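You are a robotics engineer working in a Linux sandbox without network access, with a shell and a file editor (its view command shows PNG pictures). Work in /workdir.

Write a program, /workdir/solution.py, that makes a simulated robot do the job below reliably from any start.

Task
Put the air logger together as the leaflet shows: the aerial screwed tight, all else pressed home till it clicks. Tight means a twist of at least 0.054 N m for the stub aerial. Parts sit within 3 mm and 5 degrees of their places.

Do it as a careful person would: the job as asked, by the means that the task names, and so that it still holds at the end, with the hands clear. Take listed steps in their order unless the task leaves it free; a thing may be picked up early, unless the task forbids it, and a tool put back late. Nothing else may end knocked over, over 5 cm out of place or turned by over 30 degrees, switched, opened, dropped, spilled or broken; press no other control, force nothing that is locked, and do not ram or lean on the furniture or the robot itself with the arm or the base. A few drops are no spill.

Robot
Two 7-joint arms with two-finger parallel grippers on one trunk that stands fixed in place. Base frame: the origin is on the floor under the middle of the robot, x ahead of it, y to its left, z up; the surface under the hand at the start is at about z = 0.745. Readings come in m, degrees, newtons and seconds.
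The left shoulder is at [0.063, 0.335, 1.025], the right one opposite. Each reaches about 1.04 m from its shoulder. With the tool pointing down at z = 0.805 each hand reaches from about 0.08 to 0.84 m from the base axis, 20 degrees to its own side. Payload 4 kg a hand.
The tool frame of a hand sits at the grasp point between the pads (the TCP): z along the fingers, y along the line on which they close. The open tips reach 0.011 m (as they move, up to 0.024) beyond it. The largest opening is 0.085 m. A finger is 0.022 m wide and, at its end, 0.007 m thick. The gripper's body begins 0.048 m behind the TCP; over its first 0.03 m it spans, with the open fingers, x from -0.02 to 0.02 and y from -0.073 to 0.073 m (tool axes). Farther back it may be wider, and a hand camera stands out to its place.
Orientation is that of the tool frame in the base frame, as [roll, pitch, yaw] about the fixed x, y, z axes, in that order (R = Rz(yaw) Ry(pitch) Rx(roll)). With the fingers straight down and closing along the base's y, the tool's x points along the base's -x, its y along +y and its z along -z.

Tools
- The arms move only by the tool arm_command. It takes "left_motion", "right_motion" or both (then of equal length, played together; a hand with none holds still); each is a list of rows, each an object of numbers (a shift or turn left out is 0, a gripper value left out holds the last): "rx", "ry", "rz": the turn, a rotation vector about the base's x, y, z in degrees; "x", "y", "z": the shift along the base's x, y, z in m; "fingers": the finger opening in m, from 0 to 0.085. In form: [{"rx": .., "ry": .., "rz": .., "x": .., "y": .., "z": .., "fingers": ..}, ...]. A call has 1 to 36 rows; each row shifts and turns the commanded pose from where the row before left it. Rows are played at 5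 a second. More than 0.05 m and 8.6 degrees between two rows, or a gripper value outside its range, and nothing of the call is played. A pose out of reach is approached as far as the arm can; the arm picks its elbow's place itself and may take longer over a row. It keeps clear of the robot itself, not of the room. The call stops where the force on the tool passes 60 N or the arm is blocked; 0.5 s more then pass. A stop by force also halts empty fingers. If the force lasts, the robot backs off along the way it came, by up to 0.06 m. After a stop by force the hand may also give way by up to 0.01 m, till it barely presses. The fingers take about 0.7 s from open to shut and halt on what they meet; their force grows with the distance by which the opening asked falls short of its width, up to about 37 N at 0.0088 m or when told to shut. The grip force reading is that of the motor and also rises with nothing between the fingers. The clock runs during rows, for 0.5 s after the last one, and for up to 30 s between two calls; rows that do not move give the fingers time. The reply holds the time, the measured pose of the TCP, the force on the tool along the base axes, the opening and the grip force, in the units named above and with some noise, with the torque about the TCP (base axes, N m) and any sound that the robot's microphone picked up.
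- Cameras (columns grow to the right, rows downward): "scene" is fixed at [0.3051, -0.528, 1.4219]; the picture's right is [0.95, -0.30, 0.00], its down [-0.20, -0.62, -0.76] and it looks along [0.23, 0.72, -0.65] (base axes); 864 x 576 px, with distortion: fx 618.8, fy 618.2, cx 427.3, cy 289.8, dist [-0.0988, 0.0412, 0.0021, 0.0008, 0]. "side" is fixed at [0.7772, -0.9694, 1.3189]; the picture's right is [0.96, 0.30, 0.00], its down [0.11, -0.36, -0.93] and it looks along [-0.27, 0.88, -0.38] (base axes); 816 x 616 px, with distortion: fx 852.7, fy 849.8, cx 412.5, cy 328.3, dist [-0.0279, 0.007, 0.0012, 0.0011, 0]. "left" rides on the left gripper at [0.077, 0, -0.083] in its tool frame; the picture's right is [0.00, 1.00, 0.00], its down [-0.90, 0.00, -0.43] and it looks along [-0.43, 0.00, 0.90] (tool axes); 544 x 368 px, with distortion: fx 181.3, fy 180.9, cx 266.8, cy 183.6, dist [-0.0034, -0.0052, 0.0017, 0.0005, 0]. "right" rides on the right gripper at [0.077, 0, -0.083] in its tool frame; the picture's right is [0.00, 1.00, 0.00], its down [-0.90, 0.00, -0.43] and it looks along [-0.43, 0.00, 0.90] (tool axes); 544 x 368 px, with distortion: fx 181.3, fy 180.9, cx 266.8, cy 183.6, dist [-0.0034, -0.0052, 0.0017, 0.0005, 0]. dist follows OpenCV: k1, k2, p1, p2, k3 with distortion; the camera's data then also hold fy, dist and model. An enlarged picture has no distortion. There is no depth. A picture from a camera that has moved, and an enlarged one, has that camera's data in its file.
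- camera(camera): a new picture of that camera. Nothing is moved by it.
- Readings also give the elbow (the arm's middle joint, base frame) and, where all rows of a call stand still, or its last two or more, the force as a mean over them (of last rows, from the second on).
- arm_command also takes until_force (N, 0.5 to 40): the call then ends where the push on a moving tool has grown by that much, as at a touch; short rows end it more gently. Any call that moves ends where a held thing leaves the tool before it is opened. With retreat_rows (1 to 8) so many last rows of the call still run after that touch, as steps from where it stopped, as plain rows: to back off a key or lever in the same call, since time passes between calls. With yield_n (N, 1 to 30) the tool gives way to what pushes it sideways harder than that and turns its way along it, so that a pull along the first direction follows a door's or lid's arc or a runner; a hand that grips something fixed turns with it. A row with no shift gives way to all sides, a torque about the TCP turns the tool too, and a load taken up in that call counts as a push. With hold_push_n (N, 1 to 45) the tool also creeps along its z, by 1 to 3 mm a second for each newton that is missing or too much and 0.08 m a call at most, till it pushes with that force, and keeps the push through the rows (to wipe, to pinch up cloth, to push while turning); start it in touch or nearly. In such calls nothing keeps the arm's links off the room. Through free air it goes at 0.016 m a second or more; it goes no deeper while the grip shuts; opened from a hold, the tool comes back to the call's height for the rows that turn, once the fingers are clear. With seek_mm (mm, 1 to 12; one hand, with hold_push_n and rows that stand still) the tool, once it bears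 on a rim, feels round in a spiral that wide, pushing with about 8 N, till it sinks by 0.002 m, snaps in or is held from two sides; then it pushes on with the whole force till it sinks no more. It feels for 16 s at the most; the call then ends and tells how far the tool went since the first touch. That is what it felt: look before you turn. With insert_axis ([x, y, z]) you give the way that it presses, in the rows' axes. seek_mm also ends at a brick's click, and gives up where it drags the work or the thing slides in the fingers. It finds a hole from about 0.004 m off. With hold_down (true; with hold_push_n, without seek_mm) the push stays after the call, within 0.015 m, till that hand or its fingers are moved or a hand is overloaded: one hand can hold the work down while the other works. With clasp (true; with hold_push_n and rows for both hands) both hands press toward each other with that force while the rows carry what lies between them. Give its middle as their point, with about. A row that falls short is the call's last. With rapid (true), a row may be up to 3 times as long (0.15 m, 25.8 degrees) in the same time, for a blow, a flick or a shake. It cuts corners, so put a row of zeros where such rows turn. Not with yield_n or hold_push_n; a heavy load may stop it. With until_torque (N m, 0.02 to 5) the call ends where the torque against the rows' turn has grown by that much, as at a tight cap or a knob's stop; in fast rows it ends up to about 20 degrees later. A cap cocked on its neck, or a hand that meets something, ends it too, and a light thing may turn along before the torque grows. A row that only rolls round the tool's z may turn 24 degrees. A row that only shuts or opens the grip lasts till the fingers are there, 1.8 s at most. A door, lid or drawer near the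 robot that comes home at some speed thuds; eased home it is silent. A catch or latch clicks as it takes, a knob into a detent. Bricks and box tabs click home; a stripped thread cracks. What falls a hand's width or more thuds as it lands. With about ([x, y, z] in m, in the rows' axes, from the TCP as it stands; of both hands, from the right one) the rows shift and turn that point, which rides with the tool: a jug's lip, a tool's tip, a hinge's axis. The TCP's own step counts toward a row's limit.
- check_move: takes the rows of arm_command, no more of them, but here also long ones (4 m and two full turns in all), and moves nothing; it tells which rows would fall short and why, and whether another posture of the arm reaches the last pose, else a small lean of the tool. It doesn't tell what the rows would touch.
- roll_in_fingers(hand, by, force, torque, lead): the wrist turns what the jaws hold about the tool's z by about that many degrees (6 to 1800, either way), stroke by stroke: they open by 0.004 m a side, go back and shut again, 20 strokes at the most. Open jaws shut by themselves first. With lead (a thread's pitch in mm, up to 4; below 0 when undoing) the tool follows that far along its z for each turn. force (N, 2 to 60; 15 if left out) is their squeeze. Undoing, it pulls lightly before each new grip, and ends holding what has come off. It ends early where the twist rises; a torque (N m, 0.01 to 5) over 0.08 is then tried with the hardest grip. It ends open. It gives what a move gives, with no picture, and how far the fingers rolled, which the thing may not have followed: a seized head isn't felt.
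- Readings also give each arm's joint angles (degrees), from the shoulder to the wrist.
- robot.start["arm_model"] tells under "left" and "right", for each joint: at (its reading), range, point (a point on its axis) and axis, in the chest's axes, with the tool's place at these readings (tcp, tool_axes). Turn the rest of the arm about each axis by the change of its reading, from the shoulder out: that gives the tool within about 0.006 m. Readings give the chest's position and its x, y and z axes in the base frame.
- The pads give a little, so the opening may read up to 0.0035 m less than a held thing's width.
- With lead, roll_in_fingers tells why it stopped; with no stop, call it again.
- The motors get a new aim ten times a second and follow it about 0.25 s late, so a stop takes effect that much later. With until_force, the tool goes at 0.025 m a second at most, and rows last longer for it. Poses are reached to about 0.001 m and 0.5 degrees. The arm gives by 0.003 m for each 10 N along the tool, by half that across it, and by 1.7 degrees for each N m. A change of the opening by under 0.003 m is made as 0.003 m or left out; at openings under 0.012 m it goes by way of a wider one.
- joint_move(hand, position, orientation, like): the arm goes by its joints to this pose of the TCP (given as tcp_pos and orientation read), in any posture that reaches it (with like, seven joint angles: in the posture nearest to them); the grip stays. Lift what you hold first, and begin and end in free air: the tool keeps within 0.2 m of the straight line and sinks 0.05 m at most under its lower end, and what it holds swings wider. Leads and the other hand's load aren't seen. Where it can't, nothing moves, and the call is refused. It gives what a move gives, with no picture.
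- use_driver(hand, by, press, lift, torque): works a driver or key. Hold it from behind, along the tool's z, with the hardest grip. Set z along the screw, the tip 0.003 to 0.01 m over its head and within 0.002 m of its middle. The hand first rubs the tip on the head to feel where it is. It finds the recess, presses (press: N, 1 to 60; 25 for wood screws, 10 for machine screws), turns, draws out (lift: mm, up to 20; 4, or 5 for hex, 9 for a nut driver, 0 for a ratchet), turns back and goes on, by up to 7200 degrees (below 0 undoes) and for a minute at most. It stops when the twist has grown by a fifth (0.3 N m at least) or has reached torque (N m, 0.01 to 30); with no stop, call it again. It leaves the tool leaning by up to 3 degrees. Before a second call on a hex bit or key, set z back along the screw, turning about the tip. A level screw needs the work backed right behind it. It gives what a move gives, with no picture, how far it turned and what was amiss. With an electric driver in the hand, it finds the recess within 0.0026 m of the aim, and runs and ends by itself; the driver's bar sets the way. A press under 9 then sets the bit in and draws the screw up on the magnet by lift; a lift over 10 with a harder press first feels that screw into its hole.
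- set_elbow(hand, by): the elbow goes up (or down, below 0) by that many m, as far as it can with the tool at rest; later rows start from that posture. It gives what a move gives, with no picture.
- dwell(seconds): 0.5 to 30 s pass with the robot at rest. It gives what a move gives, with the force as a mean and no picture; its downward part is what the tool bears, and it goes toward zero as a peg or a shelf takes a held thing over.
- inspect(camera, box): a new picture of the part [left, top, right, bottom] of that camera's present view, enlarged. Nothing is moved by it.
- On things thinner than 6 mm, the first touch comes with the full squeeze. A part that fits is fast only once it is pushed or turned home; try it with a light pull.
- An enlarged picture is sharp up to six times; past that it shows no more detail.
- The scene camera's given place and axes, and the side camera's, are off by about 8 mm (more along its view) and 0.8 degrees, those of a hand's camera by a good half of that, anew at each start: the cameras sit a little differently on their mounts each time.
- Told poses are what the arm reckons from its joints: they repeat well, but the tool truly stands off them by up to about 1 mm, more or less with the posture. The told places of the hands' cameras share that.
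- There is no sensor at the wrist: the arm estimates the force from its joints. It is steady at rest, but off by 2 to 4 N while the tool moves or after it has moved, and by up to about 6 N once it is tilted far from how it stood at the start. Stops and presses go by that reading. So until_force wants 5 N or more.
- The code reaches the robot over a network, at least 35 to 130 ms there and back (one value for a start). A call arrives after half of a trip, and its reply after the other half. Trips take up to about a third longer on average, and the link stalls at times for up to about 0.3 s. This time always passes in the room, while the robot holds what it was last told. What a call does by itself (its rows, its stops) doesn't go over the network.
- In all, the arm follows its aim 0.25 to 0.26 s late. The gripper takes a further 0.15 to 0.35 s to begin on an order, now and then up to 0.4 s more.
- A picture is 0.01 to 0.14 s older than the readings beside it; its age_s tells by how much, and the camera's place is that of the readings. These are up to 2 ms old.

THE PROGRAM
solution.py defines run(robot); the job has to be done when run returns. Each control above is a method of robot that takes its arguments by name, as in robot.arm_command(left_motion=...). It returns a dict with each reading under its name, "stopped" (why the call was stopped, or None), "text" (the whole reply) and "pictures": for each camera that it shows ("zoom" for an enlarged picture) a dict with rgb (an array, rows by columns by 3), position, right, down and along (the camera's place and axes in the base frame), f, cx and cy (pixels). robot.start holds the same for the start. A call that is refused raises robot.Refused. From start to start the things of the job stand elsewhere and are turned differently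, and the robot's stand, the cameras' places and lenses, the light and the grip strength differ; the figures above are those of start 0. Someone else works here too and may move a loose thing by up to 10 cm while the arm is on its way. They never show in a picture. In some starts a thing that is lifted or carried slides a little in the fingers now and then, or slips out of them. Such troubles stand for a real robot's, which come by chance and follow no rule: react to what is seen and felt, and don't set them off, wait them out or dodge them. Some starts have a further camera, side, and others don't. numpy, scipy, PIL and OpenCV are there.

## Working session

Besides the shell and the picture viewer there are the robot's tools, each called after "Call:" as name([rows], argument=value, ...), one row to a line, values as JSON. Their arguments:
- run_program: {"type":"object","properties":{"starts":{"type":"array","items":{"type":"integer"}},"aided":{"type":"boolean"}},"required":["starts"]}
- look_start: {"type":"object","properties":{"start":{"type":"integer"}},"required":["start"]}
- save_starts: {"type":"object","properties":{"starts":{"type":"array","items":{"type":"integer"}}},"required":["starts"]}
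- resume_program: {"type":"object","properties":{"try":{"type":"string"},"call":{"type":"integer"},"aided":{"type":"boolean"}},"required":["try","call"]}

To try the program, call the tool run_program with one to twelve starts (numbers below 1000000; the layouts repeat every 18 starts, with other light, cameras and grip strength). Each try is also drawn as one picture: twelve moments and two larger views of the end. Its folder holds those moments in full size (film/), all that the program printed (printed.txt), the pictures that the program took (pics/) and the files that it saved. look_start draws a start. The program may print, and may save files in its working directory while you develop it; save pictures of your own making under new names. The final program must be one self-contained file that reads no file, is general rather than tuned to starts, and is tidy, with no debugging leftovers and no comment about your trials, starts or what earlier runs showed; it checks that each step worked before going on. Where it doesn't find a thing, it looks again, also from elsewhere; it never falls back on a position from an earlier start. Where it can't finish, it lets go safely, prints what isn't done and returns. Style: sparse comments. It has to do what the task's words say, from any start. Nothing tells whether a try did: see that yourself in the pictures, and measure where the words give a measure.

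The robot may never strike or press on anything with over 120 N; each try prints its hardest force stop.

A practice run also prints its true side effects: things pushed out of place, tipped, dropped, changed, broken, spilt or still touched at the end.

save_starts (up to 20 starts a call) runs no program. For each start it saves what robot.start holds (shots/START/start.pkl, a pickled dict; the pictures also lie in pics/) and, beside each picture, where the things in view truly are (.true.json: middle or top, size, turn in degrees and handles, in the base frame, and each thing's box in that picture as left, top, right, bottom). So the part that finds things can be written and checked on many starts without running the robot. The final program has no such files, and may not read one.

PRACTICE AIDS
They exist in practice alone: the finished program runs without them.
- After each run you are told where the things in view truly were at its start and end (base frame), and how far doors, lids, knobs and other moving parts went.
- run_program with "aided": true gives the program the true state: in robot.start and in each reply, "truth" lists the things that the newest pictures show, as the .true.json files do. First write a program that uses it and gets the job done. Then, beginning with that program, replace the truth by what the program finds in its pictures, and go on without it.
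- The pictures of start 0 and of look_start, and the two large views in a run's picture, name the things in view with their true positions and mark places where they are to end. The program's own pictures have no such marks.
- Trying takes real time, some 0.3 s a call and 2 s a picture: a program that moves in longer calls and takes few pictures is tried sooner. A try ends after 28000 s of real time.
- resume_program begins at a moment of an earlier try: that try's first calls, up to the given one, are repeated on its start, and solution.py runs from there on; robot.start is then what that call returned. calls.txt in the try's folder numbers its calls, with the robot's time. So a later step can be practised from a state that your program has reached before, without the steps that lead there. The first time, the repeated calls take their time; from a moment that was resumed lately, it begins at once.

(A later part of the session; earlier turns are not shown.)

Call:
run_program(starts=[1000,1001,1002,1003,1004,1005,1006,1007,1008,1009,1010,1011])

```text
start 1000: the program ran to its end; ended at 509 s after 311 calls; force stops 0; side effects: none; picture: runs/031_start1000/film.png
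truly, at the start (base frame, m): logger base middle [0.532, 0.219, 0.768], turned 88.0 degrees; battery pack middle [0.419, 0.297, 0.753], turned -80.0 degrees; dust sensor middle [0.571, 0.377, 0.753], turned 41.0 degrees; display module middle [0.637, 0.299, 0.757], turned -121.0 degrees; gas sensor middle [0.359, 0.269, 0.754], turned 52.0 degrees; logger cover middle [0.353, 0.068, 0.759], turned -96.0 degrees; inlet cap middle [0.465, 0.107, 0.753], turned 64.0 degrees; menu knob middle [0.503, 0.031, 0.753], turned 160.0 degrees; stub aerial middle [0.593, -0.001, 0.79], turned 106.0 degrees; aerial holder middle [0.593, -0.001, 0.752], turned -74.0 degrees; air logger leaflet middle [0.783, 0.007, 0.878], turned -87.0 degrees
truly, at the end (base frame, m): logger base middle [0.533, 0.22, 0.768], turned 87.0 degrees; battery pack middle [0.53, 0.165, 0.761], turned 87.0 degrees; dust sensor middle [0.532, 0.202, 0.761], turned 87.0 degrees; display module middle [0.534, 0.242, 0.764], turned 87.0 degrees; gas sensor middle [0.536, 0.273, 0.762], turned -27.0 degrees; logger cover middle [0.533, 0.22, 0.765], turned 87.0 degrees; inlet cap middle [0.532, 0.202, 0.782], turned 168.0 degrees; menu knob middle [0.537, 0.292, 0.788], turned 108.0 degrees; stub aerial middle [0.529, 0.142, 0.819], turned -85.0 degrees; aerial holder middle [0.593, -0.001, 0.752], turned -74.0 degrees; air logger leaflet middle [0.783, 0.007, 0.878], turned -87.0 degrees; steel thumb nut middle [0.495, -0.458, 0.849], turned -90.0 degrees; fan guard middle [0.495, -0.5, 0.839], turned -90.0 degrees; dust filter middle [0.495, -0.5, 0.831], turned -90.0 degrees; steel thumb nut middle [0.495, -0.542, 0.849], turned -90.0 degrees; fan shroud middle [0.495, -0.5, 0.822], turned -90.0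 degrees
The logger is assembled.
real 617 cpu 34 pictures 93

start 1001: the program ran to its end; ended at 497 s after 312 calls; force stops 0; side effects: none; picture: runs/031_start1001/film.png
truly, at the start (base frame, m): logger base middle [0.481, 0.186, 0.768], turned -85.0 degrees; battery pack middle [0.354, 0.211, 0.753], turned -63.0 degrees; dust sensor middle [0.616, 0.096, 0.753], turned 104.0 degrees; display module middle [0.395, 0.325, 0.757], turned -72.0 degrees; gas sensor middle [0.426, 0.067, 0.754], turned 75.0 degrees; logger cover middle [0.358, -0.09, 0.759], turned 73.0 degrees; inlet cap middle [0.521, 0.043, 0.753], turned -178.0 degrees; menu knob middle [0.461, -0.139, 0.753], turned -167.0 degrees; stub aerial middle [0.502, -0.033, 0.79], turned 88.0 degrees; aerial holder middle [0.502, -0.033, 0.752], turned -92.0 degrees; air logger leaflet middle [0.788, 0.208, 0.878], turned -87.0 degrees; steel thumb nut middle [0.495, -0.458, 0.849], turned -90.0 degrees
truly, at the end (base frame, m): logger base middle [0.477, 0.187, 0.768], turned -86.0 degrees; battery pack middle [0.474, 0.242, 0.761], turned -86.0 degrees; dust sensor middle [0.476, 0.205, 0.761], turned 94.0 degrees; display module middle [0.479, 0.165, 0.764], turned 94.0 degrees; gas sensor middle [0.481, 0.134, 0.762], turned -160.0 degrees; logger cover middle [0.477, 0.187, 0.765], turned -86.0 degrees; inlet cap middle [0.476, 0.205, 0.782], turned 143.0 degrees; menu knob middle [0.482, 0.115, 0.788], turned -28.0 degrees; stub aerial middle [0.472, 0.264, 0.819], turned 128.0 degrees; air logger leaflet middle [0.788, 0.208, 0.878], turned -87.0 degrees; new fan middle [0.495, -0.5, 0.807], turned -90.0 degrees; aerial holder middle [0.502, -0.033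, 0.752], turned -92.0 degrees; file server middle [0.495, -0.5, 0.797], turned -90.0 degrees; clogged fan middle [0.385, -0.67, 0.755], turned -90.0 degrees
The logger is assembled.
real 596 cpu 31 pictures 93

start 1002: the program ran to its end; ended at 519 s after 318 calls; force stops 0; side effects: none; picture: runs/031_start1002/film.png
truly, at the start (base frame, m): logger base middle [0.585, 0.335, 0.768], turned 120.0 degrees; battery pack middle [0.54, 0.057, 0.753], turned -33.0 degrees; dust sensor middle [0.407, 0.247, 0.753], turned -72.0 degrees; display module middle [0.524, 0.136, 0.757], turned 5.0 degrees; gas sensor middle [0.535, -0.042, 0.754], turned 101.0 degrees; logger cover middle [0.396, 0.067, 0.759], turned 40.0 degrees; inlet cap middle [0.308, 0.186, 0.753], turned 66.0 degrees; menu knob middle [0.383, -0.045, 0.753], turned -18.0 degrees; stub aerial middle [0.438, -0.102, 0.79], turned 96.0 degrees; aerial holder middle [0.438, -0.102, 0.752], turned -84.0 degrees
truly, at the end (base frame, m): logger base middle [0.586, 0.336, 0.768], turned 119.0 degrees; battery pack middle [0.613, 0.288, 0.761], turned 119.0 degrees; dust sensor middle [0.595, 0.32, 0.761], turned 29.0 degrees; display module middle [0.576, 0.356, 0.764], turned -61.0 degrees; gas sensor middle [0.561, 0.383, 0.762], turned 85.0 degrees; logger cover middle [0.586, 0.336, 0.765], turned 119.0 degrees; inlet cap middle [0.595, 0.32, 0.782], turned -145.0 degrees; menu knob middle [0.552, 0.399, 0.788], turned -9.0 degrees; stub aerial middle [0.624, 0.268, 0.819], turned -56.0 degrees; air logger leaflet middle [0.796, 0.084, 0.878], turned -94.0 degrees; file server middle [0.495, -0.5, 0.797], turned -90.0 degrees; clogged fan middle [0.385, -0.67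, 0.755], turned -90.0 degrees
The logger is assembled.
real 640 cpu 36 pictures 93

start 1003: the program ran to its end; ended at 517 s after 319 calls; force stops 0; side effects: none; picture: runs/031_start1003/film.png
truly, at the start (base frame, m): logger base middle [0.453, 0.113, 0.768], turned -86.0 degrees; battery pack middle [0.449, 0.245, 0.753], turned 68.0 degrees; dust sensor middle [0.571, 0.189, 0.753], turned -152.0 degrees; display module middle [0.445, 0.308, 0.757], turned 72.0 degrees; gas sensor middle [0.334, 0.232, 0.754], turned 139.0 degrees; logger cover middle [0.355, -0.096, 0.759], turned -75.0 degrees; inlet cap middle [0.587, -0.004, 0.753], turned -60.0 degrees; menu knob middle [0.365, 0.138, 0.753], turned -19.0 degrees; stub aerial middle [0.366, 0.058, 0.79], turned 76.0 degrees; aerial holder middle [0.366, 0.058, 0.752], turned -104.0 degrees; air logger leaflet middle [0.735, 0.21, 0.878], turned -87.0 degrees; steel thumb nut middle [0.445, -0.458, 0.849], turned -90.0 degrees
truly, at the end (base frame, m): logger base middle [0.452, 0.115, 0.768], turned -87.0 degrees; battery pack middle [0.449, 0.17, 0.761], turned -87.0 degrees; dust sensor middle [0.451, 0.133, 0.761], turned 93.0 degrees; display module middle [0.453, 0.093, 0.764], turned 93.0 degrees; gas sensor middle [0.455, 0.062, 0.762], turned -110.0 degrees; logger cover middle [0.452, 0.115, 0.765], turned -87.0 degrees; inlet cap middle [0.451, 0.133, 0.782], turned 1.0 degrees; menu knob middle [0.456, 0.043, 0.788], turned 106.0 degrees; stub aerial middle [0.448, 0.193, 0.819], turned 110.0 degrees; aerial holder middle [0.366, 0.058, 0.752], turned -104.0 degrees; steel thumb nut middle [0.445, -0.458, 0.849], turned -90.0 degrees; fan guard middle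 [0.445, -0.5, 0.839], turned -90.0 degrees; air logger leaflet middle [0.735, 0.21, 0.878], turned -87.0 degrees; dust filter middle [0.445, -0.5, 0.831], turned -90.0 degrees; steel thumb nut middle [0.445, -0.542, 0.849], turned -90.0 degrees; fan shroud middle [0.445, -0.5, 0.822], turned -90.0 degrees
The logger is assembled.
real 618 cpu 33 pictures 93

start 1004: the program ran to its end; ended at 588 s after 351 calls; force stops 0; side effects: none; picture: runs/031_start1004/film.png
truly, at the start (base frame, m): logger base middle [0.534, 0.19, 0.768], turned -44.0 degrees; battery pack middle [0.309, 0.356, 0.753], turned -67.0 degrees; dust sensor middle [0.56, 0.339, 0.753], turned -10.0 degrees; display module middle [0.386, -0.083, 0.757], turned -150.0 degrees; gas sensor middle [0.513, 0.304, 0.754], turned -74.0 degrees; logger cover middle [0.325, 0.063, 0.759], turned 108.0 degrees; inlet cap middle [0.377, -0.151, 0.753], turned 3.0 degrees; menu knob middle [0.457, 0.002, 0.753], turned 150.0 degrees; stub aerial middle [0.51, -0.053, 0.79], turned 93.0 degrees; aerial holder middle [0.51, -0.053, 0.752], turned -87.0 degrees; air logger leaflet middle [0.747, 0.189, 0.878], turned -89.0 degrees; steel thumb nut middle [0.495, -0.458, 0.849], turned -90.0 degrees; fan guard middle [0.495, -0.5, 0.839], turned -90.0 degrees; dust filter middle [0.495, -0.5, 0.831], turned -90.0 degrees; fan shroud middle [0.495, -0.5, 0.822], turned -90.0 degrees; file server middle [0.495, -0.5, 0.797], turned -90.0 degrees
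truly, at the end (base frame, m): logger base middle [0.532, 0.191, 0.768], turned -44.0 degrees; battery pack middle [0.492, 0.23, 0.761], turned -44.0 degrees; dust sensor middle [0.519, 0.204, 0.761], turned -44.0 degrees; display module middle [0.547, 0.176, 0.764], turned -44.0 degrees; gas sensor middle [0.57, 0.154, 0.762], turned 79.0 degrees; logger cover middle [0.532, 0.191, 0.765], turned -44.0 degrees; inlet cap middle [0.519, 0.204, 0.782], turned 16.0 degrees; menu knob middle [0.583, 0.141, 0.788], turned -36.0 degrees; stub aerial middle [0.476, 0.246, 0.819], turned 127.0 degrees; air logger leaflet middle [0.747, 0.189, 0.878], turned -89.0 degrees; aerial holder middle [0.51, -0.053, 0.752], turned -87.0 degrees; file server middle [0.495, -0.5, 0.797], turned -90.0 degrees; clogged fan middle [0.385, -0.67, 0.755], turned -90.0 degrees
menu knob: the menu knob is not where it was
The logger is assembled.
real 676 cpu 36 pictures 105

start 1005: the program ran to its end; ended at 545 s after 333 calls; force stops 0; side effects: none; picture: runs/031_start1005/film.png
truly, at the start (base frame, m): logger base middle [0.522, 0.166, 0.768], turned -94.0 degrees; battery pack middle [0.399, 0.169, 0.753], turned -157.0 degrees; dust sensor middle [0.536, 0.388, 0.753], turned -172.0 degrees; display module middle [0.617, 0.152, 0.757], turned -24.0 degrees; gas sensor middle [0.518, 0.288, 0.754], turned 146.0 degrees; logger cover middle [0.384, -0.094, 0.759], turned 88.0 degrees; inlet cap middle [0.474, 0.333, 0.753], turned 177.0 degrees; menu knob middle [0.601, -0.05, 0.753], turned 143.0 degrees; stub aerial middle [0.618, 0.055, 0.79], turned 58.0 degrees; aerial holder middle [0.618, 0.055, 0.752], turned -122.0 degrees
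truly, at the end (base frame, m): logger base middle [0.522, 0.166, 0.768], turned -94.0 degrees; battery pack middle [0.525, 0.221, 0.761], turned 86.0 degrees; dust sensor middle [0.523, 0.184, 0.761], turned 86.0 degrees; display module middle [0.52, 0.144, 0.764], turned 86.0 degrees; gas sensor middle [0.518, 0.113, 0.762], turned -50.0 degrees; logger cover middle [0.522, 0.166, 0.765], turned -94.0 degrees; inlet cap middle [0.523, 0.184, 0.782], turned 88.0 degrees; menu knob middle [0.516, 0.094, 0.788], turned -101.0 degrees; stub aerial middle [0.527, 0.244, 0.819], turned 120.0 degrees; aerial holder middle [0.618, 0.055, 0.752], turned -122.0 degrees; air logger leaflet middle [0.803, 0.131, 0.878], turned -91.0 degrees; steel thumb nut middle [0.545, -0.408, 0.849], turned -90.0 degrees; fan guard middle [0.545, -0.45, 0.839], turned -90.0 degrees; steel thumb nut middle [0.545, -0.492, 0.849], turned -90.0 degrees; dust filter middle [0.545, -0.45, 0.831], turned -90.0 degrees; fan shroud middle [0.545, -0.45, 0.822], turned -90.0 degrees
battery: the battery is not where it was
The logger is assembled.
real 639 cpu 33 pictures 101

start 1006: the program ran to its end; ended at 682 s after 372 calls; force stops 0; side effects: none; picture: runs/031_start1006/film.png
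truly, at the start (base frame, m): logger base middle [0.379, 0.166, 0.768], turned 90.0 degrees; battery pack middle [0.483, 0.262, 0.753], turned 89.0 degrees; dust sensor middle [0.475, 0.372, 0.753], turned 24.0 degrees; display module middle [0.391, 0.454, 0.757], turned 22.0 degrees; gas sensor middle [0.479, -0.072, 0.754], turned 78.0 degrees; logger cover middle [0.308, 0.318, 0.759], turned 3.0 degrees; inlet cap middle [0.3, 0.205, 0.753], turned 42.0 degrees; menu knob middle [0.228, 0.146, 0.753], turned -70.0 degrees; stub aerial middle [0.52, 0.042, 0.79], turned 113.0 degrees; aerial holder middle [0.52, 0.042, 0.752], turned -67.0 degrees; steel thumb nut middle [0.445, -0.358, 0.849], turned -90.0 degrees; fan guard middle [0.445, -0.4, 0.839], turned -90.0 degrees; dust filter middle [0.445, -0.4, 0.831], turned -90.0 degrees; fan shroud middle [0.445, -0.4, 0.822], turned -90.0 degrees; air logger leaflet middle [0.717, 0.201, 0.878], turned -90.0 degrees; file server middle [0.445, -0.4, 0.797], turned -90.0 degrees
truly, at the end (base frame, m): logger base middle [0.381, 0.168, 0.768], turned 88.0 degrees; battery pack middle [0.379, 0.113, 0.761], turned -92.0 degrees; dust sensor middle [0.381, 0.15, 0.761], turned 88.0 degrees; display module middle [0.382, 0.19, 0.764], turned -92.0 degrees; gas sensor middle [0.383, 0.221, 0.762], turned 29.0 degrees; logger cover middle [0.381, 0.168, 0.765], turned 88.0 degrees; inlet cap middle [0.381, 0.15, 0.782], turned 160.0 degrees; menu knob middle [0.384, 0.24, 0.788], turned 131.0 degrees; stub aerial middle [0.378, 0.09, 0.819], turned -173.0 degrees; aerial holder middle [0.52, 0.042, 0.752], turned -67.0 degrees; air logger leaflet middle [0.717, 0.201, 0.878], turned -90.0 degrees
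menu knob: it slipped out of the fingers
The logger is assembled.
real 762 cpu 44 pictures 107

start 1007: the program ran to its end; ended at 570 s after 335 calls; force stops 0; side effects: none; picture: runs/031_start1007/film.png
truly, at the start (base frame, m): logger base middle [0.386, 0.121, 0.768], turned -180.0 degrees; battery pack middle [0.25, 0.105, 0.753], turned 157.0 degrees; dust sensor middle [0.305, 0.245, 0.753], turned -39.0 degrees; display module middle [0.48, 0.343, 0.757], turned -178.0 degrees; gas sensor middle [0.366, 0.014, 0.754], turned 177.0 degrees; logger cover middle [0.527, 0.147, 0.759], turned -88.0 degrees; inlet cap middle [0.444, 0.199, 0.753], turned -140.0 degrees; menu knob middle [0.286, -0.073, 0.753], turned -63.0 degrees; stub aerial middle [0.488, -0.083, 0.79], turned 83.0 degrees; aerial holder middle [0.488, -0.083, 0.752], turned -97.0 degrees; air logger leaflet middle [0.692, 0.137, 0.878], turned -89.0 degrees
truly, at the end (base frame, m): logger base middle [0.386, 0.13, 0.768], turned 174.0 degrees; battery pack middle [0.441, 0.124, 0.761], turned -6.0 degrees; dust sensor middle [0.404, 0.128, 0.761], turned 84.0 degrees; display module middle [0.364, 0.132, 0.764], turned 174.0 degrees; gas sensor middle [0.334, 0.136, 0.762], turned -143.0 degrees; logger cover middle [0.386, 0.13, 0.765], turned 174.0 degrees; inlet cap middle [0.404, 0.128, 0.782], turned 94.0 degrees; menu knob middle [0.315, 0.138, 0.788], turned -20.0 degrees; stub aerial middle [0.464, 0.121, 0.819], turned -152.0 degrees; air logger leaflet middle [0.692, 0.137, 0.878], turned -89.0 degrees; steel thumb nut middle [0.445, -0.458, 0.849], turned -90.0 degrees; aerial holder middle [0.488, -0.083, 0.752], turned -97.0 degrees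; fan guard middle [0.445, -0.5, 0.839], turned -90.0 degrees; dust filter middle [0.445, -0.5, 0.831], turned -90.0 degrees; steel thumb nut middle [0.445, -0.542, 0.849], turned -90.0 degrees; fan shroud middle [0.445, -0.5, 0.822], turned -90.0 degrees
REFUSED joint_move it found no way there; nothing moved left [0.26 0.01 0.83] [180. -20. 120.]
The logger is assembled.
real 654 cpu 38 pictures 97

start 1008: the program ran to its end; ended at 492 s after 229 calls; force stops 0; side effects: none; picture: runs/031_start1008/film.png
truly, at the start (base frame, m): logger base middle [0.548, 0.219, 0.768], turned -149.0 degrees; battery pack middle [0.348, 0.227, 0.753], turned -1.0 degrees; dust sensor middle [0.485, 0.378, 0.753], turned -11.0 degrees; display module middle [0.374, 0.337, 0.757], turned -75.0 degrees; gas sensor middle [0.687, 0.233, 0.754], turned -111.0 degrees; logger cover middle [0.473, 0.002, 0.759], turned -68.0 degrees; inlet cap middle [0.524, -0.174, 0.753], turned -155.0 degrees; menu knob middle [0.349, -0.064, 0.753], turned -173.0 degrees; stub aerial middle [0.677, 0.012, 0.79], turned 80.0 degrees; steel thumb nut middle [0.545, -0.408, 0.849], turned -90.0 degrees; aerial holder middle [0.677, 0.012, 0.752], turned -100.0 degrees; fan guard middle [0.545, -0.45, 0.839], turned -90.0 degrees; dust filter middle [0.545, -0.45, 0.831], turned -90.0 degrees; fan shroud middle [0.545, -0.45, 0.822], turned -90.0 degrees; steel thumb nut middle [0.545, -0.492, 0.849], turned -90.0 degrees; file server middle [0.545, -0.45, 0.797], turned -90.0 degrees
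truly, at the end (base frame, m): logger base middle [0.547, 0.219, 0.768], turned -149.0 degrees; battery pack middle [0.594, 0.247, 0.761], turned -149.0 degrees; dust sensor middle [0.563, 0.228, 0.761], turned -149.0 degrees; display module middle [0.528, 0.208, 0.764], turned 31.0 degrees; gas sensor middle [0.502, 0.191, 0.764], turned -42.0 degrees; logger cover middle [0.473, 0.002, 0.759], turned -68.0 degrees; inlet cap middle [0.524, -0.174, 0.753], turned -155.0 degrees; menu knob middle [0.349, -0.064, 0.753], turned -173.0 degrees; stub aerial middle [0.677, 0.012, 0.79], turned 80.0 degrees; aerial holder middle [0.677, 0.012, 0.752], turned -100.0 degrees; air logger leaflet middle [0.844, 0.129, 0.878], turned -84.0 degrees; steel thumb nut middle [0.545, -0.408, 0.849], turned -90.0 degrees; fan guard middle [0.545, -0.45, 0.839], turned -90.0 degrees; dust filter middle [0.545, -0.45, 0.831], turned -90.0 degrees; fan shroud middle [0.545, -0.45, 0.822], turned -90.0 degrees; file server middle [0.545, -0.45, 0.797], turned -90.0 degrees
gas sensor: it slipped out of the fingers
gas sensor: no hand can get at it
gas sensor: no hand can get at it
gas sensor: no hand can get at it
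gas sensor: no hand can get at it
gas sensor: no hand can get at it
gas sensor: no hand can get at it
Not fitted: gas sensor, cover, inlet cap, menu knob, aerial
real 578 cpu 87 pictures 95

start 1009: the program ran to its end; ended at 551 s after 336 calls; force stops 0; side effects: none; picture: runs/031_start1009/film.png
truly, at the start (base frame, m): logger base middle [0.43, 0.078, 0.768], turned 90.0 degrees; battery pack middle [0.525, 0.015, 0.753], turned 81.0 degrees; dust sensor middle [0.369, 0.373, 0.753], turned -59.0 degrees; display module middle [0.486, 0.284, 0.757], turned -75.0 degrees; gas sensor middle [0.417, 0.283, 0.754], turned -120.0 degrees; logger cover middle [0.292, 0.1, 0.759], turned 6.0 degrees; inlet cap middle [0.3, -0.07, 0.753], turned -20.0 degrees; menu knob middle [0.286, -0.019, 0.753], turned 177.0 degrees; stub aerial middle [0.564, -0.05, 0.79], turned 111.0 degrees; aerial holder middle [0.564, -0.05, 0.752], turned -69.0 degrees; air logger leaflet middle [0.746, 0.068, 0.878], turned -96.0 degrees; steel thumb nut middle [0.445, -0.458, 0.849], turned -90.0 degrees; fan guard middle [0.445, -0.5, 0.839], turned -90.0 degrees; dust filter middle [0.445, -0.5, 0.831], turned -90.0 degrees; fan shroud middle [0.445, -0.5, 0.822], turned -90.0 degrees; new fan middle [0.445, -0.5, 0.807], turned -90.0 degrees
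truly, at the end (base frame, m): logger base middle [0.429, 0.081, 0.768], turned 89.0 degrees; battery pack middle [0.428, 0.026, 0.761], turned -91.0 degrees; dust sensor middle [0.428, 0.063, 0.761], turned -1.0 degrees; display module middle [0.429, 0.103, 0.764], turned -91.0 degrees; gas sensor middle [0.429, 0.134, 0.762], turned 151.0 degrees; logger cover middle [0.429, 0.081, 0.765], turned 89.0 degrees; inlet cap middle [0.428, 0.063, 0.782], turned 132.0 degrees; menu knob middle [0.43, 0.153, 0.788], turned 146.0 degrees; stub aerial middle [0.427, 0.003, 0.819], turned -87.0 degrees; aerial holder middle [0.564, -0.05, 0.752], turned -69.0 degrees; steel thumb nut middle [0.445, -0.458, 0.849], turned -90.0 degrees; fan guard middle [0.445, -0.5, 0.839], turned -90.0 degrees; dust filter middle [0.445, -0.5, 0.831], turned -90.0 degrees; steel thumb nut middle [0.445, -0.542, 0.849], turned -90.0 degrees; fan shroud middle [0.445, -0.5, 0.822], turned -90.0 degrees; new fan middle [0.445, -0.5, 0.807], turned -90.0 degrees
battery: the battery is not where it was
The logger is assembled.
real 656 cpu 33 pictures 100

start 1010: the program ran to its end; ended at 614 s after 381 calls; force stops 0; side effects: none; picture: runs/031_start1010/film.png
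truly, at the start (base frame, m): logger base middle [0.614, 0.249, 0.768], turned 84.0 degrees; battery pack middle [0.403, 0.361, 0.753], turned -115.0 degrees; dust sensor middle [0.471, 0.423, 0.753], turned 71.0 degrees; display module middle [0.546, 0.096, 0.757], turned -138.0 degrees; gas sensor middle [0.46, 0.074, 0.754], turned 53.0 degrees; logger cover middle [0.424, 0.232, 0.759], turned -169.0 degrees; inlet cap middle [0.508, -0.008, 0.753], turned -168.0 degrees; menu knob middle [0.445, 0.126, 0.753], turned -166.0 degrees; stub aerial middle [0.578, -0.01, 0.79], turned 59.0 degrees; aerial holder middle [0.578, -0.01, 0.752], turned -121.0 degrees; steel thumb nut middle [0.495, -0.458, 0.849], turned -90.0 degrees; air logger leaflet middle [0.803, 0.13, 0.878], turned -96.0 degrees; fan guard middle [0.495, -0.5, 0.839], turned -90.0 degrees; dust filter middle [0.495, -0.5, 0.831], turned -90.0 degrees; fan shroud middle [0.495, -0.5, 0.822], turned -90.0 degrees
truly, at the end (base frame, m): logger base middle [0.621, 0.247, 0.768], turned 79.0 degrees; battery pack middle [0.61, 0.193, 0.761], turned -101.0 degrees; dust sensor middle [0.617, 0.229, 0.761], turned 79.0 degrees; display module middle [0.625, 0.269, 0.764], turned 79.0 degrees; gas sensor middle [0.631, 0.299, 0.762], turned -23.0 degrees; logger cover middle [0.621, 0.247, 0.765], turned 79.0 degrees; inlet cap middle [0.617, 0.229, 0.782], turned -57.0 degrees; menu knob middle [0.634, 0.318, 0.788], turned 124.0 degrees; stub aerial middle [0.606, 0.17, 0.819], turned 155.0 degrees; air logger leaflet middle [0.803, 0.13, 0.878], turned -96.0 degrees; aerial holder middle [0.578, -0.01, 0.752], turned -121.0 degrees; file server middle [0.495, -0.5, 0.797], turned -90.0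 degrees; clogged fan middle [0.385, -0.67, 0.755], turned -90.0 degrees
aerial: it is tight but not down
The logger is assembled.
real 743 cpu 39 pictures 111

start 1011: the program ran to its end; ended at 605 s after 360 calls; force stops 0; side effects: none; picture: runs/031_start1011/film.png
truly, at the start (base frame, m): logger base middle [0.499, 0.122, 0.768], turned -33.0 degrees; battery pack middle [0.382, 0.335, 0.753], turned -29.0 degrees; dust sensor middle [0.333, 0.111, 0.753], turned -174.0 degrees; display module middle [0.336, 0.031, 0.757], turned -113.0 degrees; gas sensor middle [0.374, 0.232, 0.754], turned 40.0 degrees; logger cover middle [0.349, -0.101, 0.759], turned 81.0 degrees; inlet cap middle [0.53, 0.249, 0.753], turned -75.0 degrees; menu knob middle [0.52, -0.152, 0.753], turned 147.0 degrees; stub aerial middle [0.558, -0.076, 0.79], turned 92.0 degrees; aerial holder middle [0.558, -0.076, 0.752], turned -88.0 degrees; air logger leaflet middle [0.757, 0.23, 0.878], turned -101.0 degrees; steel thumb nut middle [0.495, -0.458, 0.849], turned -90.0 degrees
truly, at the end (base frame, m): logger base middle [0.495, 0.121, 0.768], turned -35.0 degrees; battery pack middle [0.45, 0.153, 0.761], turned -35.0 degrees; dust sensor middle [0.48, 0.131, 0.761], turned 145.0 degrees; display module middle [0.513, 0.108, 0.764], turned 145.0 degrees; gas sensor middle [0.538, 0.09, 0.762], turned -166.0 degrees; logger cover middle [0.495, 0.121, 0.765], turned -35.0 degrees; inlet cap middle [0.48, 0.131, 0.782], turned -93.0 degrees; menu knob middle [0.553, 0.079, 0.788], turned -23.0 degrees; stub aerial middle [0.431, 0.166, 0.819], turned 125.0 degrees; steel thumb nut middle [0.495, -0.458, 0.849], turned -90.0 degrees; fan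 guard middle [0.495, -0.5, 0.839], turned -90.0 degrees; dust filter middle [0.495, -0.5, 0.831], turned -90.0 degrees; air logger leaflet middle [0.757, 0.23, 0.878], turned -101.0 degrees; fan shroud middle [0.495, -0.5, 0.822], turned -90.0 degrees; aerial holder middle [0.558, -0.076, 0.752], turned -88.0 degrees; file server middle [0.495, -0.5, 0.797], turned -90.0 degrees
cover: it slipped out of the fingers
The logger is assembled.
real 712 cpu 49 pictures 105
```

```bash
cd /workdir; ls; wc -l src/*.py; cat sm.sh; ls tries 2>/dev/null | tail -15
```

```text
build.py
dev.py
dv.py
ed.py
exp
layouts.txt
pics
runs
shots
sm.sh
solution.py
src
src_020
src_024
src_027
src_028
src_029
src_031
start0
tools.py
  249 src/a_shapes.py
  123 src/b_models.py
  184 src/c_fit.py
  288 src/d_arm.py
  190 src/e_find.py
  262 src/f_bench.py
  284 src/g_hands.py
  324 src/h_job.py
 1904 total
#!/bin/bash
# one line per event of a run's traces
for d in runs/$1*; do echo "== $d"; grep -E '^(PRINT|DROPPED|shift|examine|upended)' $d/trace.txt | python -c "
import sys,re
out=[]
for l in sys.stdin:
    l=l.strip()
    if l.startswith('DROPPED'): m=re.match(r'DROPPED (.*) (\w+) \[(.*?)\] tilt (\S+)',l); out.append('\n  %s %s z%s t%s:'%(m[1],m[2],m[3].split(',')[2],m[4]))
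    elif l.startswith('examine'): m=re.match(r'examine .*?\] (\S+) \[.*?\] tilt (\d+)(?: true-est \[(.*?)\] tilt (\d+))?',l); e=max(abs(float(x)) for x in m[3].split()) if m[3] else -1; out.append('ex(%s t%s/%s e%.0f)'%(m[1],m[2],m[4],e))
    elif l.startswith('shift'): p=l.split(); out.append('sh(%s%s c%.0f)'%(p[1][0],p[2],float(p[4])))
    elif l.startswith('upended'): out.append('UPENDED')
    elif ': drop ' not in l: out.append('{'+l[6:70]+'}')
print(' '.join(out))"; done
```

```bash
cd /workdir; cat src/h_job.py
```

```text
# ---------------------------------------------------------------- the job

NUDGES = [(0, 0), (0, 0), (0.8, 0), (-0.8, 0), (0, 0.8), (0, -0.8), (1.4, 0), (-1.4, 0)]
STROKE = 144
THREAD, PITCH = 4.0, 1.0
TWIST = 0.07
ATTEMPTS = 7
PUSH = 28
HOME = 1.5
SEATED = (0.03, 0.5, 3.0, 0.005, 0.005, 0.3)


class Job(Hands):
    tight = False

    def assemble(self):
        """Returns the parts that could not be fitted."""
        for step, part in enumerate(STEPS):
            if not self.install(part):
                return STEPS[step:]
        return []

    def install(self, part):
        self.failed = []
        for attempt in range(ATTEMPTS):
            try:
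                if attempt:
                    self.back_off()
                self.use(self.arm or self.arms[0])
                self.survey()
                if self.lies_in_place(part):
                    self.forget(part)
                    self.fitted += (part,)
                if part not in self.fitted:
                    self.fetch(part)
                    self.fit(part)
                self.fasten(part)
                return True
            except Trouble as trouble:
                print(f"{part.name}: {trouble}")
                if isinstance(trouble, Slipped):
                    self.fallen[trouble.part] = self.arm.tool[:2, 3]
        return False

    def back_off(self):
        arm = self.arm or self.arms[0]
        if not arm.held:
            arm.fingers(arm.opening + 8)
        self.rise(arm)

    def withdraw(self):
        """Leaves the hand empty and clear of everything."""
        arm = self.arm or self.arms[0]
        for way in (self.put_down, self.release, self.let_go):
            with suppress(Trouble):
                if arm.held:
                    way()
        with suppress(Trouble):
            self.back_off()
            self.rise(arm, self.room.top + 125)

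    def seat(self, part):
        return self.spots[BASE] @ pose(*part.seat)

    def seatings(self, arm, part, yaws=(0, 180)):
        """Costs and turns of the tool on the base for fitting a part; best with the base in view."""
        sweep = (0, STROKE / 2, STROKE) if part is AERIAL else (0,)
        for yaw in range(0, 360, 20) if part is AERIAL else yaws:
            costs = [self.awkwardness(arm, self.seat(part) @ grip_on(part, yaw - turned),
                                      part.width + GAP, BASE) for turned in sweep]
            if part is AERIAL and None not in costs:
                rolls = [next(arm.postures(self.seat(part) @ grip_on(part, yaw - turned), arm.joints, 12))[6]
                         for turned in (0, STROKE)]
                costs.append(None if np.ptp(rolls) > 180 else max(costs) + max(0, np.abs(rolls).max() - 125))
            if None not in costs:
                yield max(costs) + 20 * np.sign(part.seat[0]) * math.cos(math.radians(yaw)), yaw

    def fetch(self, part):
        """Gets a part upright into a hand that can seat it, by way of other spots if need be."""
        for _ in range(7):
            if self.arm.held is part and tilt(self.arm.hold) > 168 and tilt(self.stance) < 1:
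                return
            if self.arm.held:
                self.put_down()
            if not (self.take(part, 60) or self.shift(part, 60) or self.make_room(part)
                    or self.take(part, 150) or self.shift(part, 150)):
                self.forget(part)
                raise Trouble("no hand can get at it")
        raise Trouble("no arm reaches both it and its place")

    def take(self, part, limit):
        T = self.spots[part]
        if tilt(T) > 1 or (T[2, 3] > TABLE + 1 and part is not AERIAL):
            return False
        for arm in self.handy():
            plans = []
            for cost, yaw, grip in self.grasps(arm, part):
                if part is COVER or not plans:
                    later = min(self.seatings(arm, part, [yaw] if part is COVER else (0, 180)), default=None)
                if later and cost < limit:
                    plans.append((cost + later[0], yaw, grip))
            for cost, yaw, grip in sorted(plans, key=lambda plan: plan[0])[:2]:
                trace("plan", arm.hand, cost, yaw)
                if self.pick(arm, part, grip, part.width):
                    return True
        return False

    def lies_in_place(self, part):
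        if part not in self.spots:
            return False
        T = inverse(self.seat(part)) @ self.spots[part]
        askew = abs(wrap(heading(T[:, 0]) * 360 / part.period)) * part.period / 360 if part.period else 0
        return norm(T[:2, 3]) < 1.6 and T[2, 3] < part.inside + 0.5 and max(tilt(T), askew) < 5

    def over_seat(self, part, yaw, height):
        """The tool's pose that holds the part this high over its seat."""
        grip = inverse(self.arm.hold)
        spin = wrap(yaw - heading(grip[:, 0]))
        if part.period:
            spin = part.period * round(spin / part.period)
        return self.seat(part) @ pose(z=height, rz=spin) @ grip

    def offset(self, part):
        """Where the held part is, seen from its seat."""
        return (inverse(self.seat(part)) @ self.arm.tool @ self.arm.hold)[:3, 3]

    def fit(self, part):
        """Carries the held part to its seat and leaves it there."""
        arm = self.arm
        yaws = [180 * round(heading(inverse(arm.hold)[:, 0]) / 180)] if part is COVER else (0, 180)
        _, yaw = min(self.seatings(arm, part, yaws), default=(None, None))
        if yaw is None:
            self.put_down()
            raise Trouble("its place is out of this hand's reach")
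        over, away = self.over_seat(part, yaw, part.entry + 7), 45 + 0.65 * part.width
        self.carry(min((self.aside(over, side) for side in (-away, away)), key=self.detour))
        self.recheck(BASE, 15)
        if not self.land(part, yaw):
            self.put_down()
            raise Trouble("it has to be taken afresh")
        self.fitted += (part,)
        if part is not AERIAL:
            self.let_go(8)

    def aside(self, T, by):
        """A pose shifted across the base."""
        return pose(*by * self.spots[BASE][:3, 1]) @ T

    def detour(self, T):
        arm = self.arm
        return (norm((T - arm.tool)[:2, 3]) + 2 * self.headroom([T], 8, BASE)
                + 10 * max(0.0, arm.short_by(T) + 6) + 3 * self.room.overstep(arm.bulk(T)))

    def come_in(self, part, goal):
        """Comes down beside the base, as far as the loose things allow, and across to a pose."""
        path = [self.aside(goal, by) for by in np.linspace(self.offset(part)[1], 0, 8)]
        if norm((path[0] - goal)[:2, 3]) > 10:
            lift = pose(z=self.headroom(path, 8, BASE))
            trace("come_in", lift[2, 3])
            self.arm.go(self.arm.drawn_in(lift @ path[0]), rest=0)
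            if lift[2, 3]:
                self.arm.go(self.arm.drawn_in(lift @ goal), rest=0)
        self.arm.go(goal)

    def land(self, part, yaw):
        """Lowers the part till it bears and pushes it in; again, a little aside, if it meets a rim."""
        arm = self.arm
        for attempt, nudge in enumerate(NUDGES):
            if not self.held_straight():
                break
            self.come_in(part, self.over_seat(part, yaw, part.entry + 7))
            if part is not COVER:
                self.recheck(BASE, 5)
            if not self.held_straight():
                break
            arm.settle(self.over_seat(part, yaw, part.entry + 2) @ pose(*nudge))
            trace("before", self.offset(part))
            arm.heard = ""
            if not arm.lower(part.entry + 12, 7):
                break
            trace("touch", self.offset(part), arm.heard)
            limit = part.inside + (0.08 if part is AERIAL else 0.25) * attempt
            if self.offset(part)[2] > limit and not self.clicked():
                self.wiggle()
                arm.lower(part.entry + 6, 5)
                trace("wiggled", self.offset(part), arm.heard)
            if self.offset(part)[2] < limit or self.clicked():
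                if part is AERIAL:
                    return True
                arm.lower(24, PUSH, step=2)
                trace("pushed", self.offset(part), arm.heard)
                if self.clicked():
                    return True
                if self.held_straight(3) and self.offset(part)[2] < min(part.inside - 0.5, 2.5):
                    return True
            arm.go(pose(z=part.entry + 5 - self.offset(part)[2]) @ arm.tool, step=8)
        return False

    def held_straight(self, within=12):
        return self.regauge() and tilt(self.arm.hold) > 180 - within

    def wiggle(self):
        """Rubs the part round a small circle, so that it can drop off a rim into its place."""
        path = np.vstack([[0, 0], circle(1.0, count=8), circle(1.5, count=8), [0, 0]])
        self.arm.play([{"x": x, "y": y} for x, y in (np.diff(path, axis=0) / 1000).tolist()])

    def clicked(self):
        heard = self.arm.heard
        return max(heard.rfind("snap"), heard.rfind("click")) > heard.rfind("pop")

    def fasten(self, part):
        """Sees that a part on its seat is home, and works on it till it is."""
        if part is AERIAL and not self.tight:
            self.screw()
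        for _ in range(3):
            height = self.standing_height(part)
            if part is AERIAL or self.clicked():
                if height is None or height < HOME:
                    return
                if part is AERIAL:
                    raise Trouble("it is tight but not down")
            elif height is None:
                self.fitted = self.fitted[:-1]
                raise Slipped(part, "it is not on its seat")
            if self.press(part) and height < HOME:
                return
        raise Trouble("it does not go home")

    def standing_height(self, part):
        """How far over its seat a part is seen to stand; None if it is not made out."""
        T = self.recheck(BASE, 18 if part is AERIAL else 8) @ pose(*part.seat)
        rest = logger(self.fitted[:-1]), self.spots[BASE]
        rims = [] if part.rim is None else [(Shape(Solid(prism(part.rim, BOARD, RIM))), rest[1])]
        view = self.arm.look(around(part.shape, T, 8), rims + [rest] * (part is not COVER))
        frame = pose(*T[:3, 3], rz=heading(self.arm.tool[:, 0]))
        fit = max((refine(part.shape, [view], T @ pose(z=height), SEATED, frame)
                   for height in (0, 3)), key=lambda fit: fit.score)
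        trace("DONE", part.name, self.arm.heard.split(), round(fit.score, 2), "height", (inverse(T) @ fit.T)[:3, 3], dev_seat(part))
        return (inverse(T) @ fit.T)[2, 3] if fit.score > LIKELY else None

    def press(self, part):
        """Presses on top of a part with the shut fingers; True if the full force was reached."""
        arm = self.arm
        _, yaw = min(self.seatings(arm, part), default=(0, 0))
        top = self.seat(part) @ pose(z=part.shape.high[2] + fingertip(0))
        if not arm.at(top @ pointing((0, 0, 20), yaw)):
            self.rise(arm)
            arm.travel(top @ pointing((0, 0, 90), yaw), self.room)
        arm.fingers(0)
        arm.go(top @ pointing((0, 0, 14), yaw))
        pressed = arm.lower(45, PUSH + 8, step=2)
        arm.go(top @ pointing((0, 0, 20), yaw))
        arm.fingers(part.width + GAP)
        return pressed

    def wind_back(self, yaw, height=0.0):
        """Turns the open hand back round the aerial, for a new grip."""
        arm, goal = self.arm, self.seat(AERIAL) @ pose(z=height) @ grip_on(AERIAL, yaw)
        angle = heading((inverse(arm.aim) @ goal)[:, 0])
        count = math.ceil(abs(angle) / 24) or 1
        row = dict(zip(("rx", "ry", "rz"), (arm.aim[:3, 2] * angle / count).tolist()))
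        arm.aim = arm.aim @ pose(rz=angle)
        if arm.play([row] * count + [{}]):
            raise Trouble("the hand met something")
        arm.go(goal)

    def stroke(self, angle):
        """Turns the aerial, pressing so that the thread takes and the logger stays put."""
        arm = self.arm
        arm.fingers(AERIAL.width - 4.4)
        if arm.opening < AERIAL.width - 3:
            raise Trouble("the fingers closed on nothing")
        arm.go(pose(z=-6) @ arm.aim, rest=0)
        arm.go(arm.aim @ pose(rz=angle), rest=0)
        arm.go(pose(z=6) @ arm.aim)
        arm.fingers(AERIAL.width + 9)

    def straddle(self):
        """Brings the open fingers down round the aerial on its post; returns how high it stands."""
        arm = self.arm
        _, yaw = min(self.seatings(arm, AERIAL), default=(0, 0))
        self.rise(arm)
        arm.fingers(AERIAL.width + GAP)
        arm.travel(self.seat(AERIAL) @ pose(z=85) @ grip_on(AERIAL, yaw), self.room)
        self.recheck(BASE, 15)
        height = self.standing_height(AERIAL)
        if height is None:
            self.fitted = self.fitted[:-1]
            raise Slipped(AERIAL, "it is not on its post")
        arm.go(self.seat(AERIAL) @ pose(z=height) @ grip_on(AERIAL, yaw), step=8)
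        return height

    def screw(self):
        """Turns the aerial down its thread, and at the last by feel, till twice running it is tight."""
        arm, stops = self.arm, 0
        height = THREAD if arm.held else self.straddle() - 1
        arm.held = None
        yaw = heading((inverse(self.seat(AERIAL)) @ arm.tool)[:, 0])
        while height > 0.9 * PITCH:
            self.stroke(STROKE)
            height -= PITCH * STROKE / 360
            self.wind_back(yaw, height)
            trace("stroke", height, arm.joints, dev_seat(AERIAL))
        for _ in range(16):
            stopped = arm.call("roll_in_fingers", hand=arm.hand, by=STROKE, force=30, torque=TWIST, lead=PITCH)
            arm.aim = arm.tool
            trace("roll", stopped, arm.reply.get("fingers rolled"))
            if "twist" not in str(stopped):
                stops = 0
            else:
                stops = stops + 1 if arm.reply.get("fingers rolled", 0) < 15 else 1
            self.wind_back(yaw)
            if stops == 2:
                self.stroke(9)
                self.tight = True
                return arm.go(pose(z=75) @ arm.aim)
        raise Trouble("it does not come tight")


def run(robot):
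    job = Job(robot)
    left = job.assemble()
    job.withdraw()
    print("Not fitted: " + ", ".join(part.name for part in left) if left else "The logger is assembled.")
```

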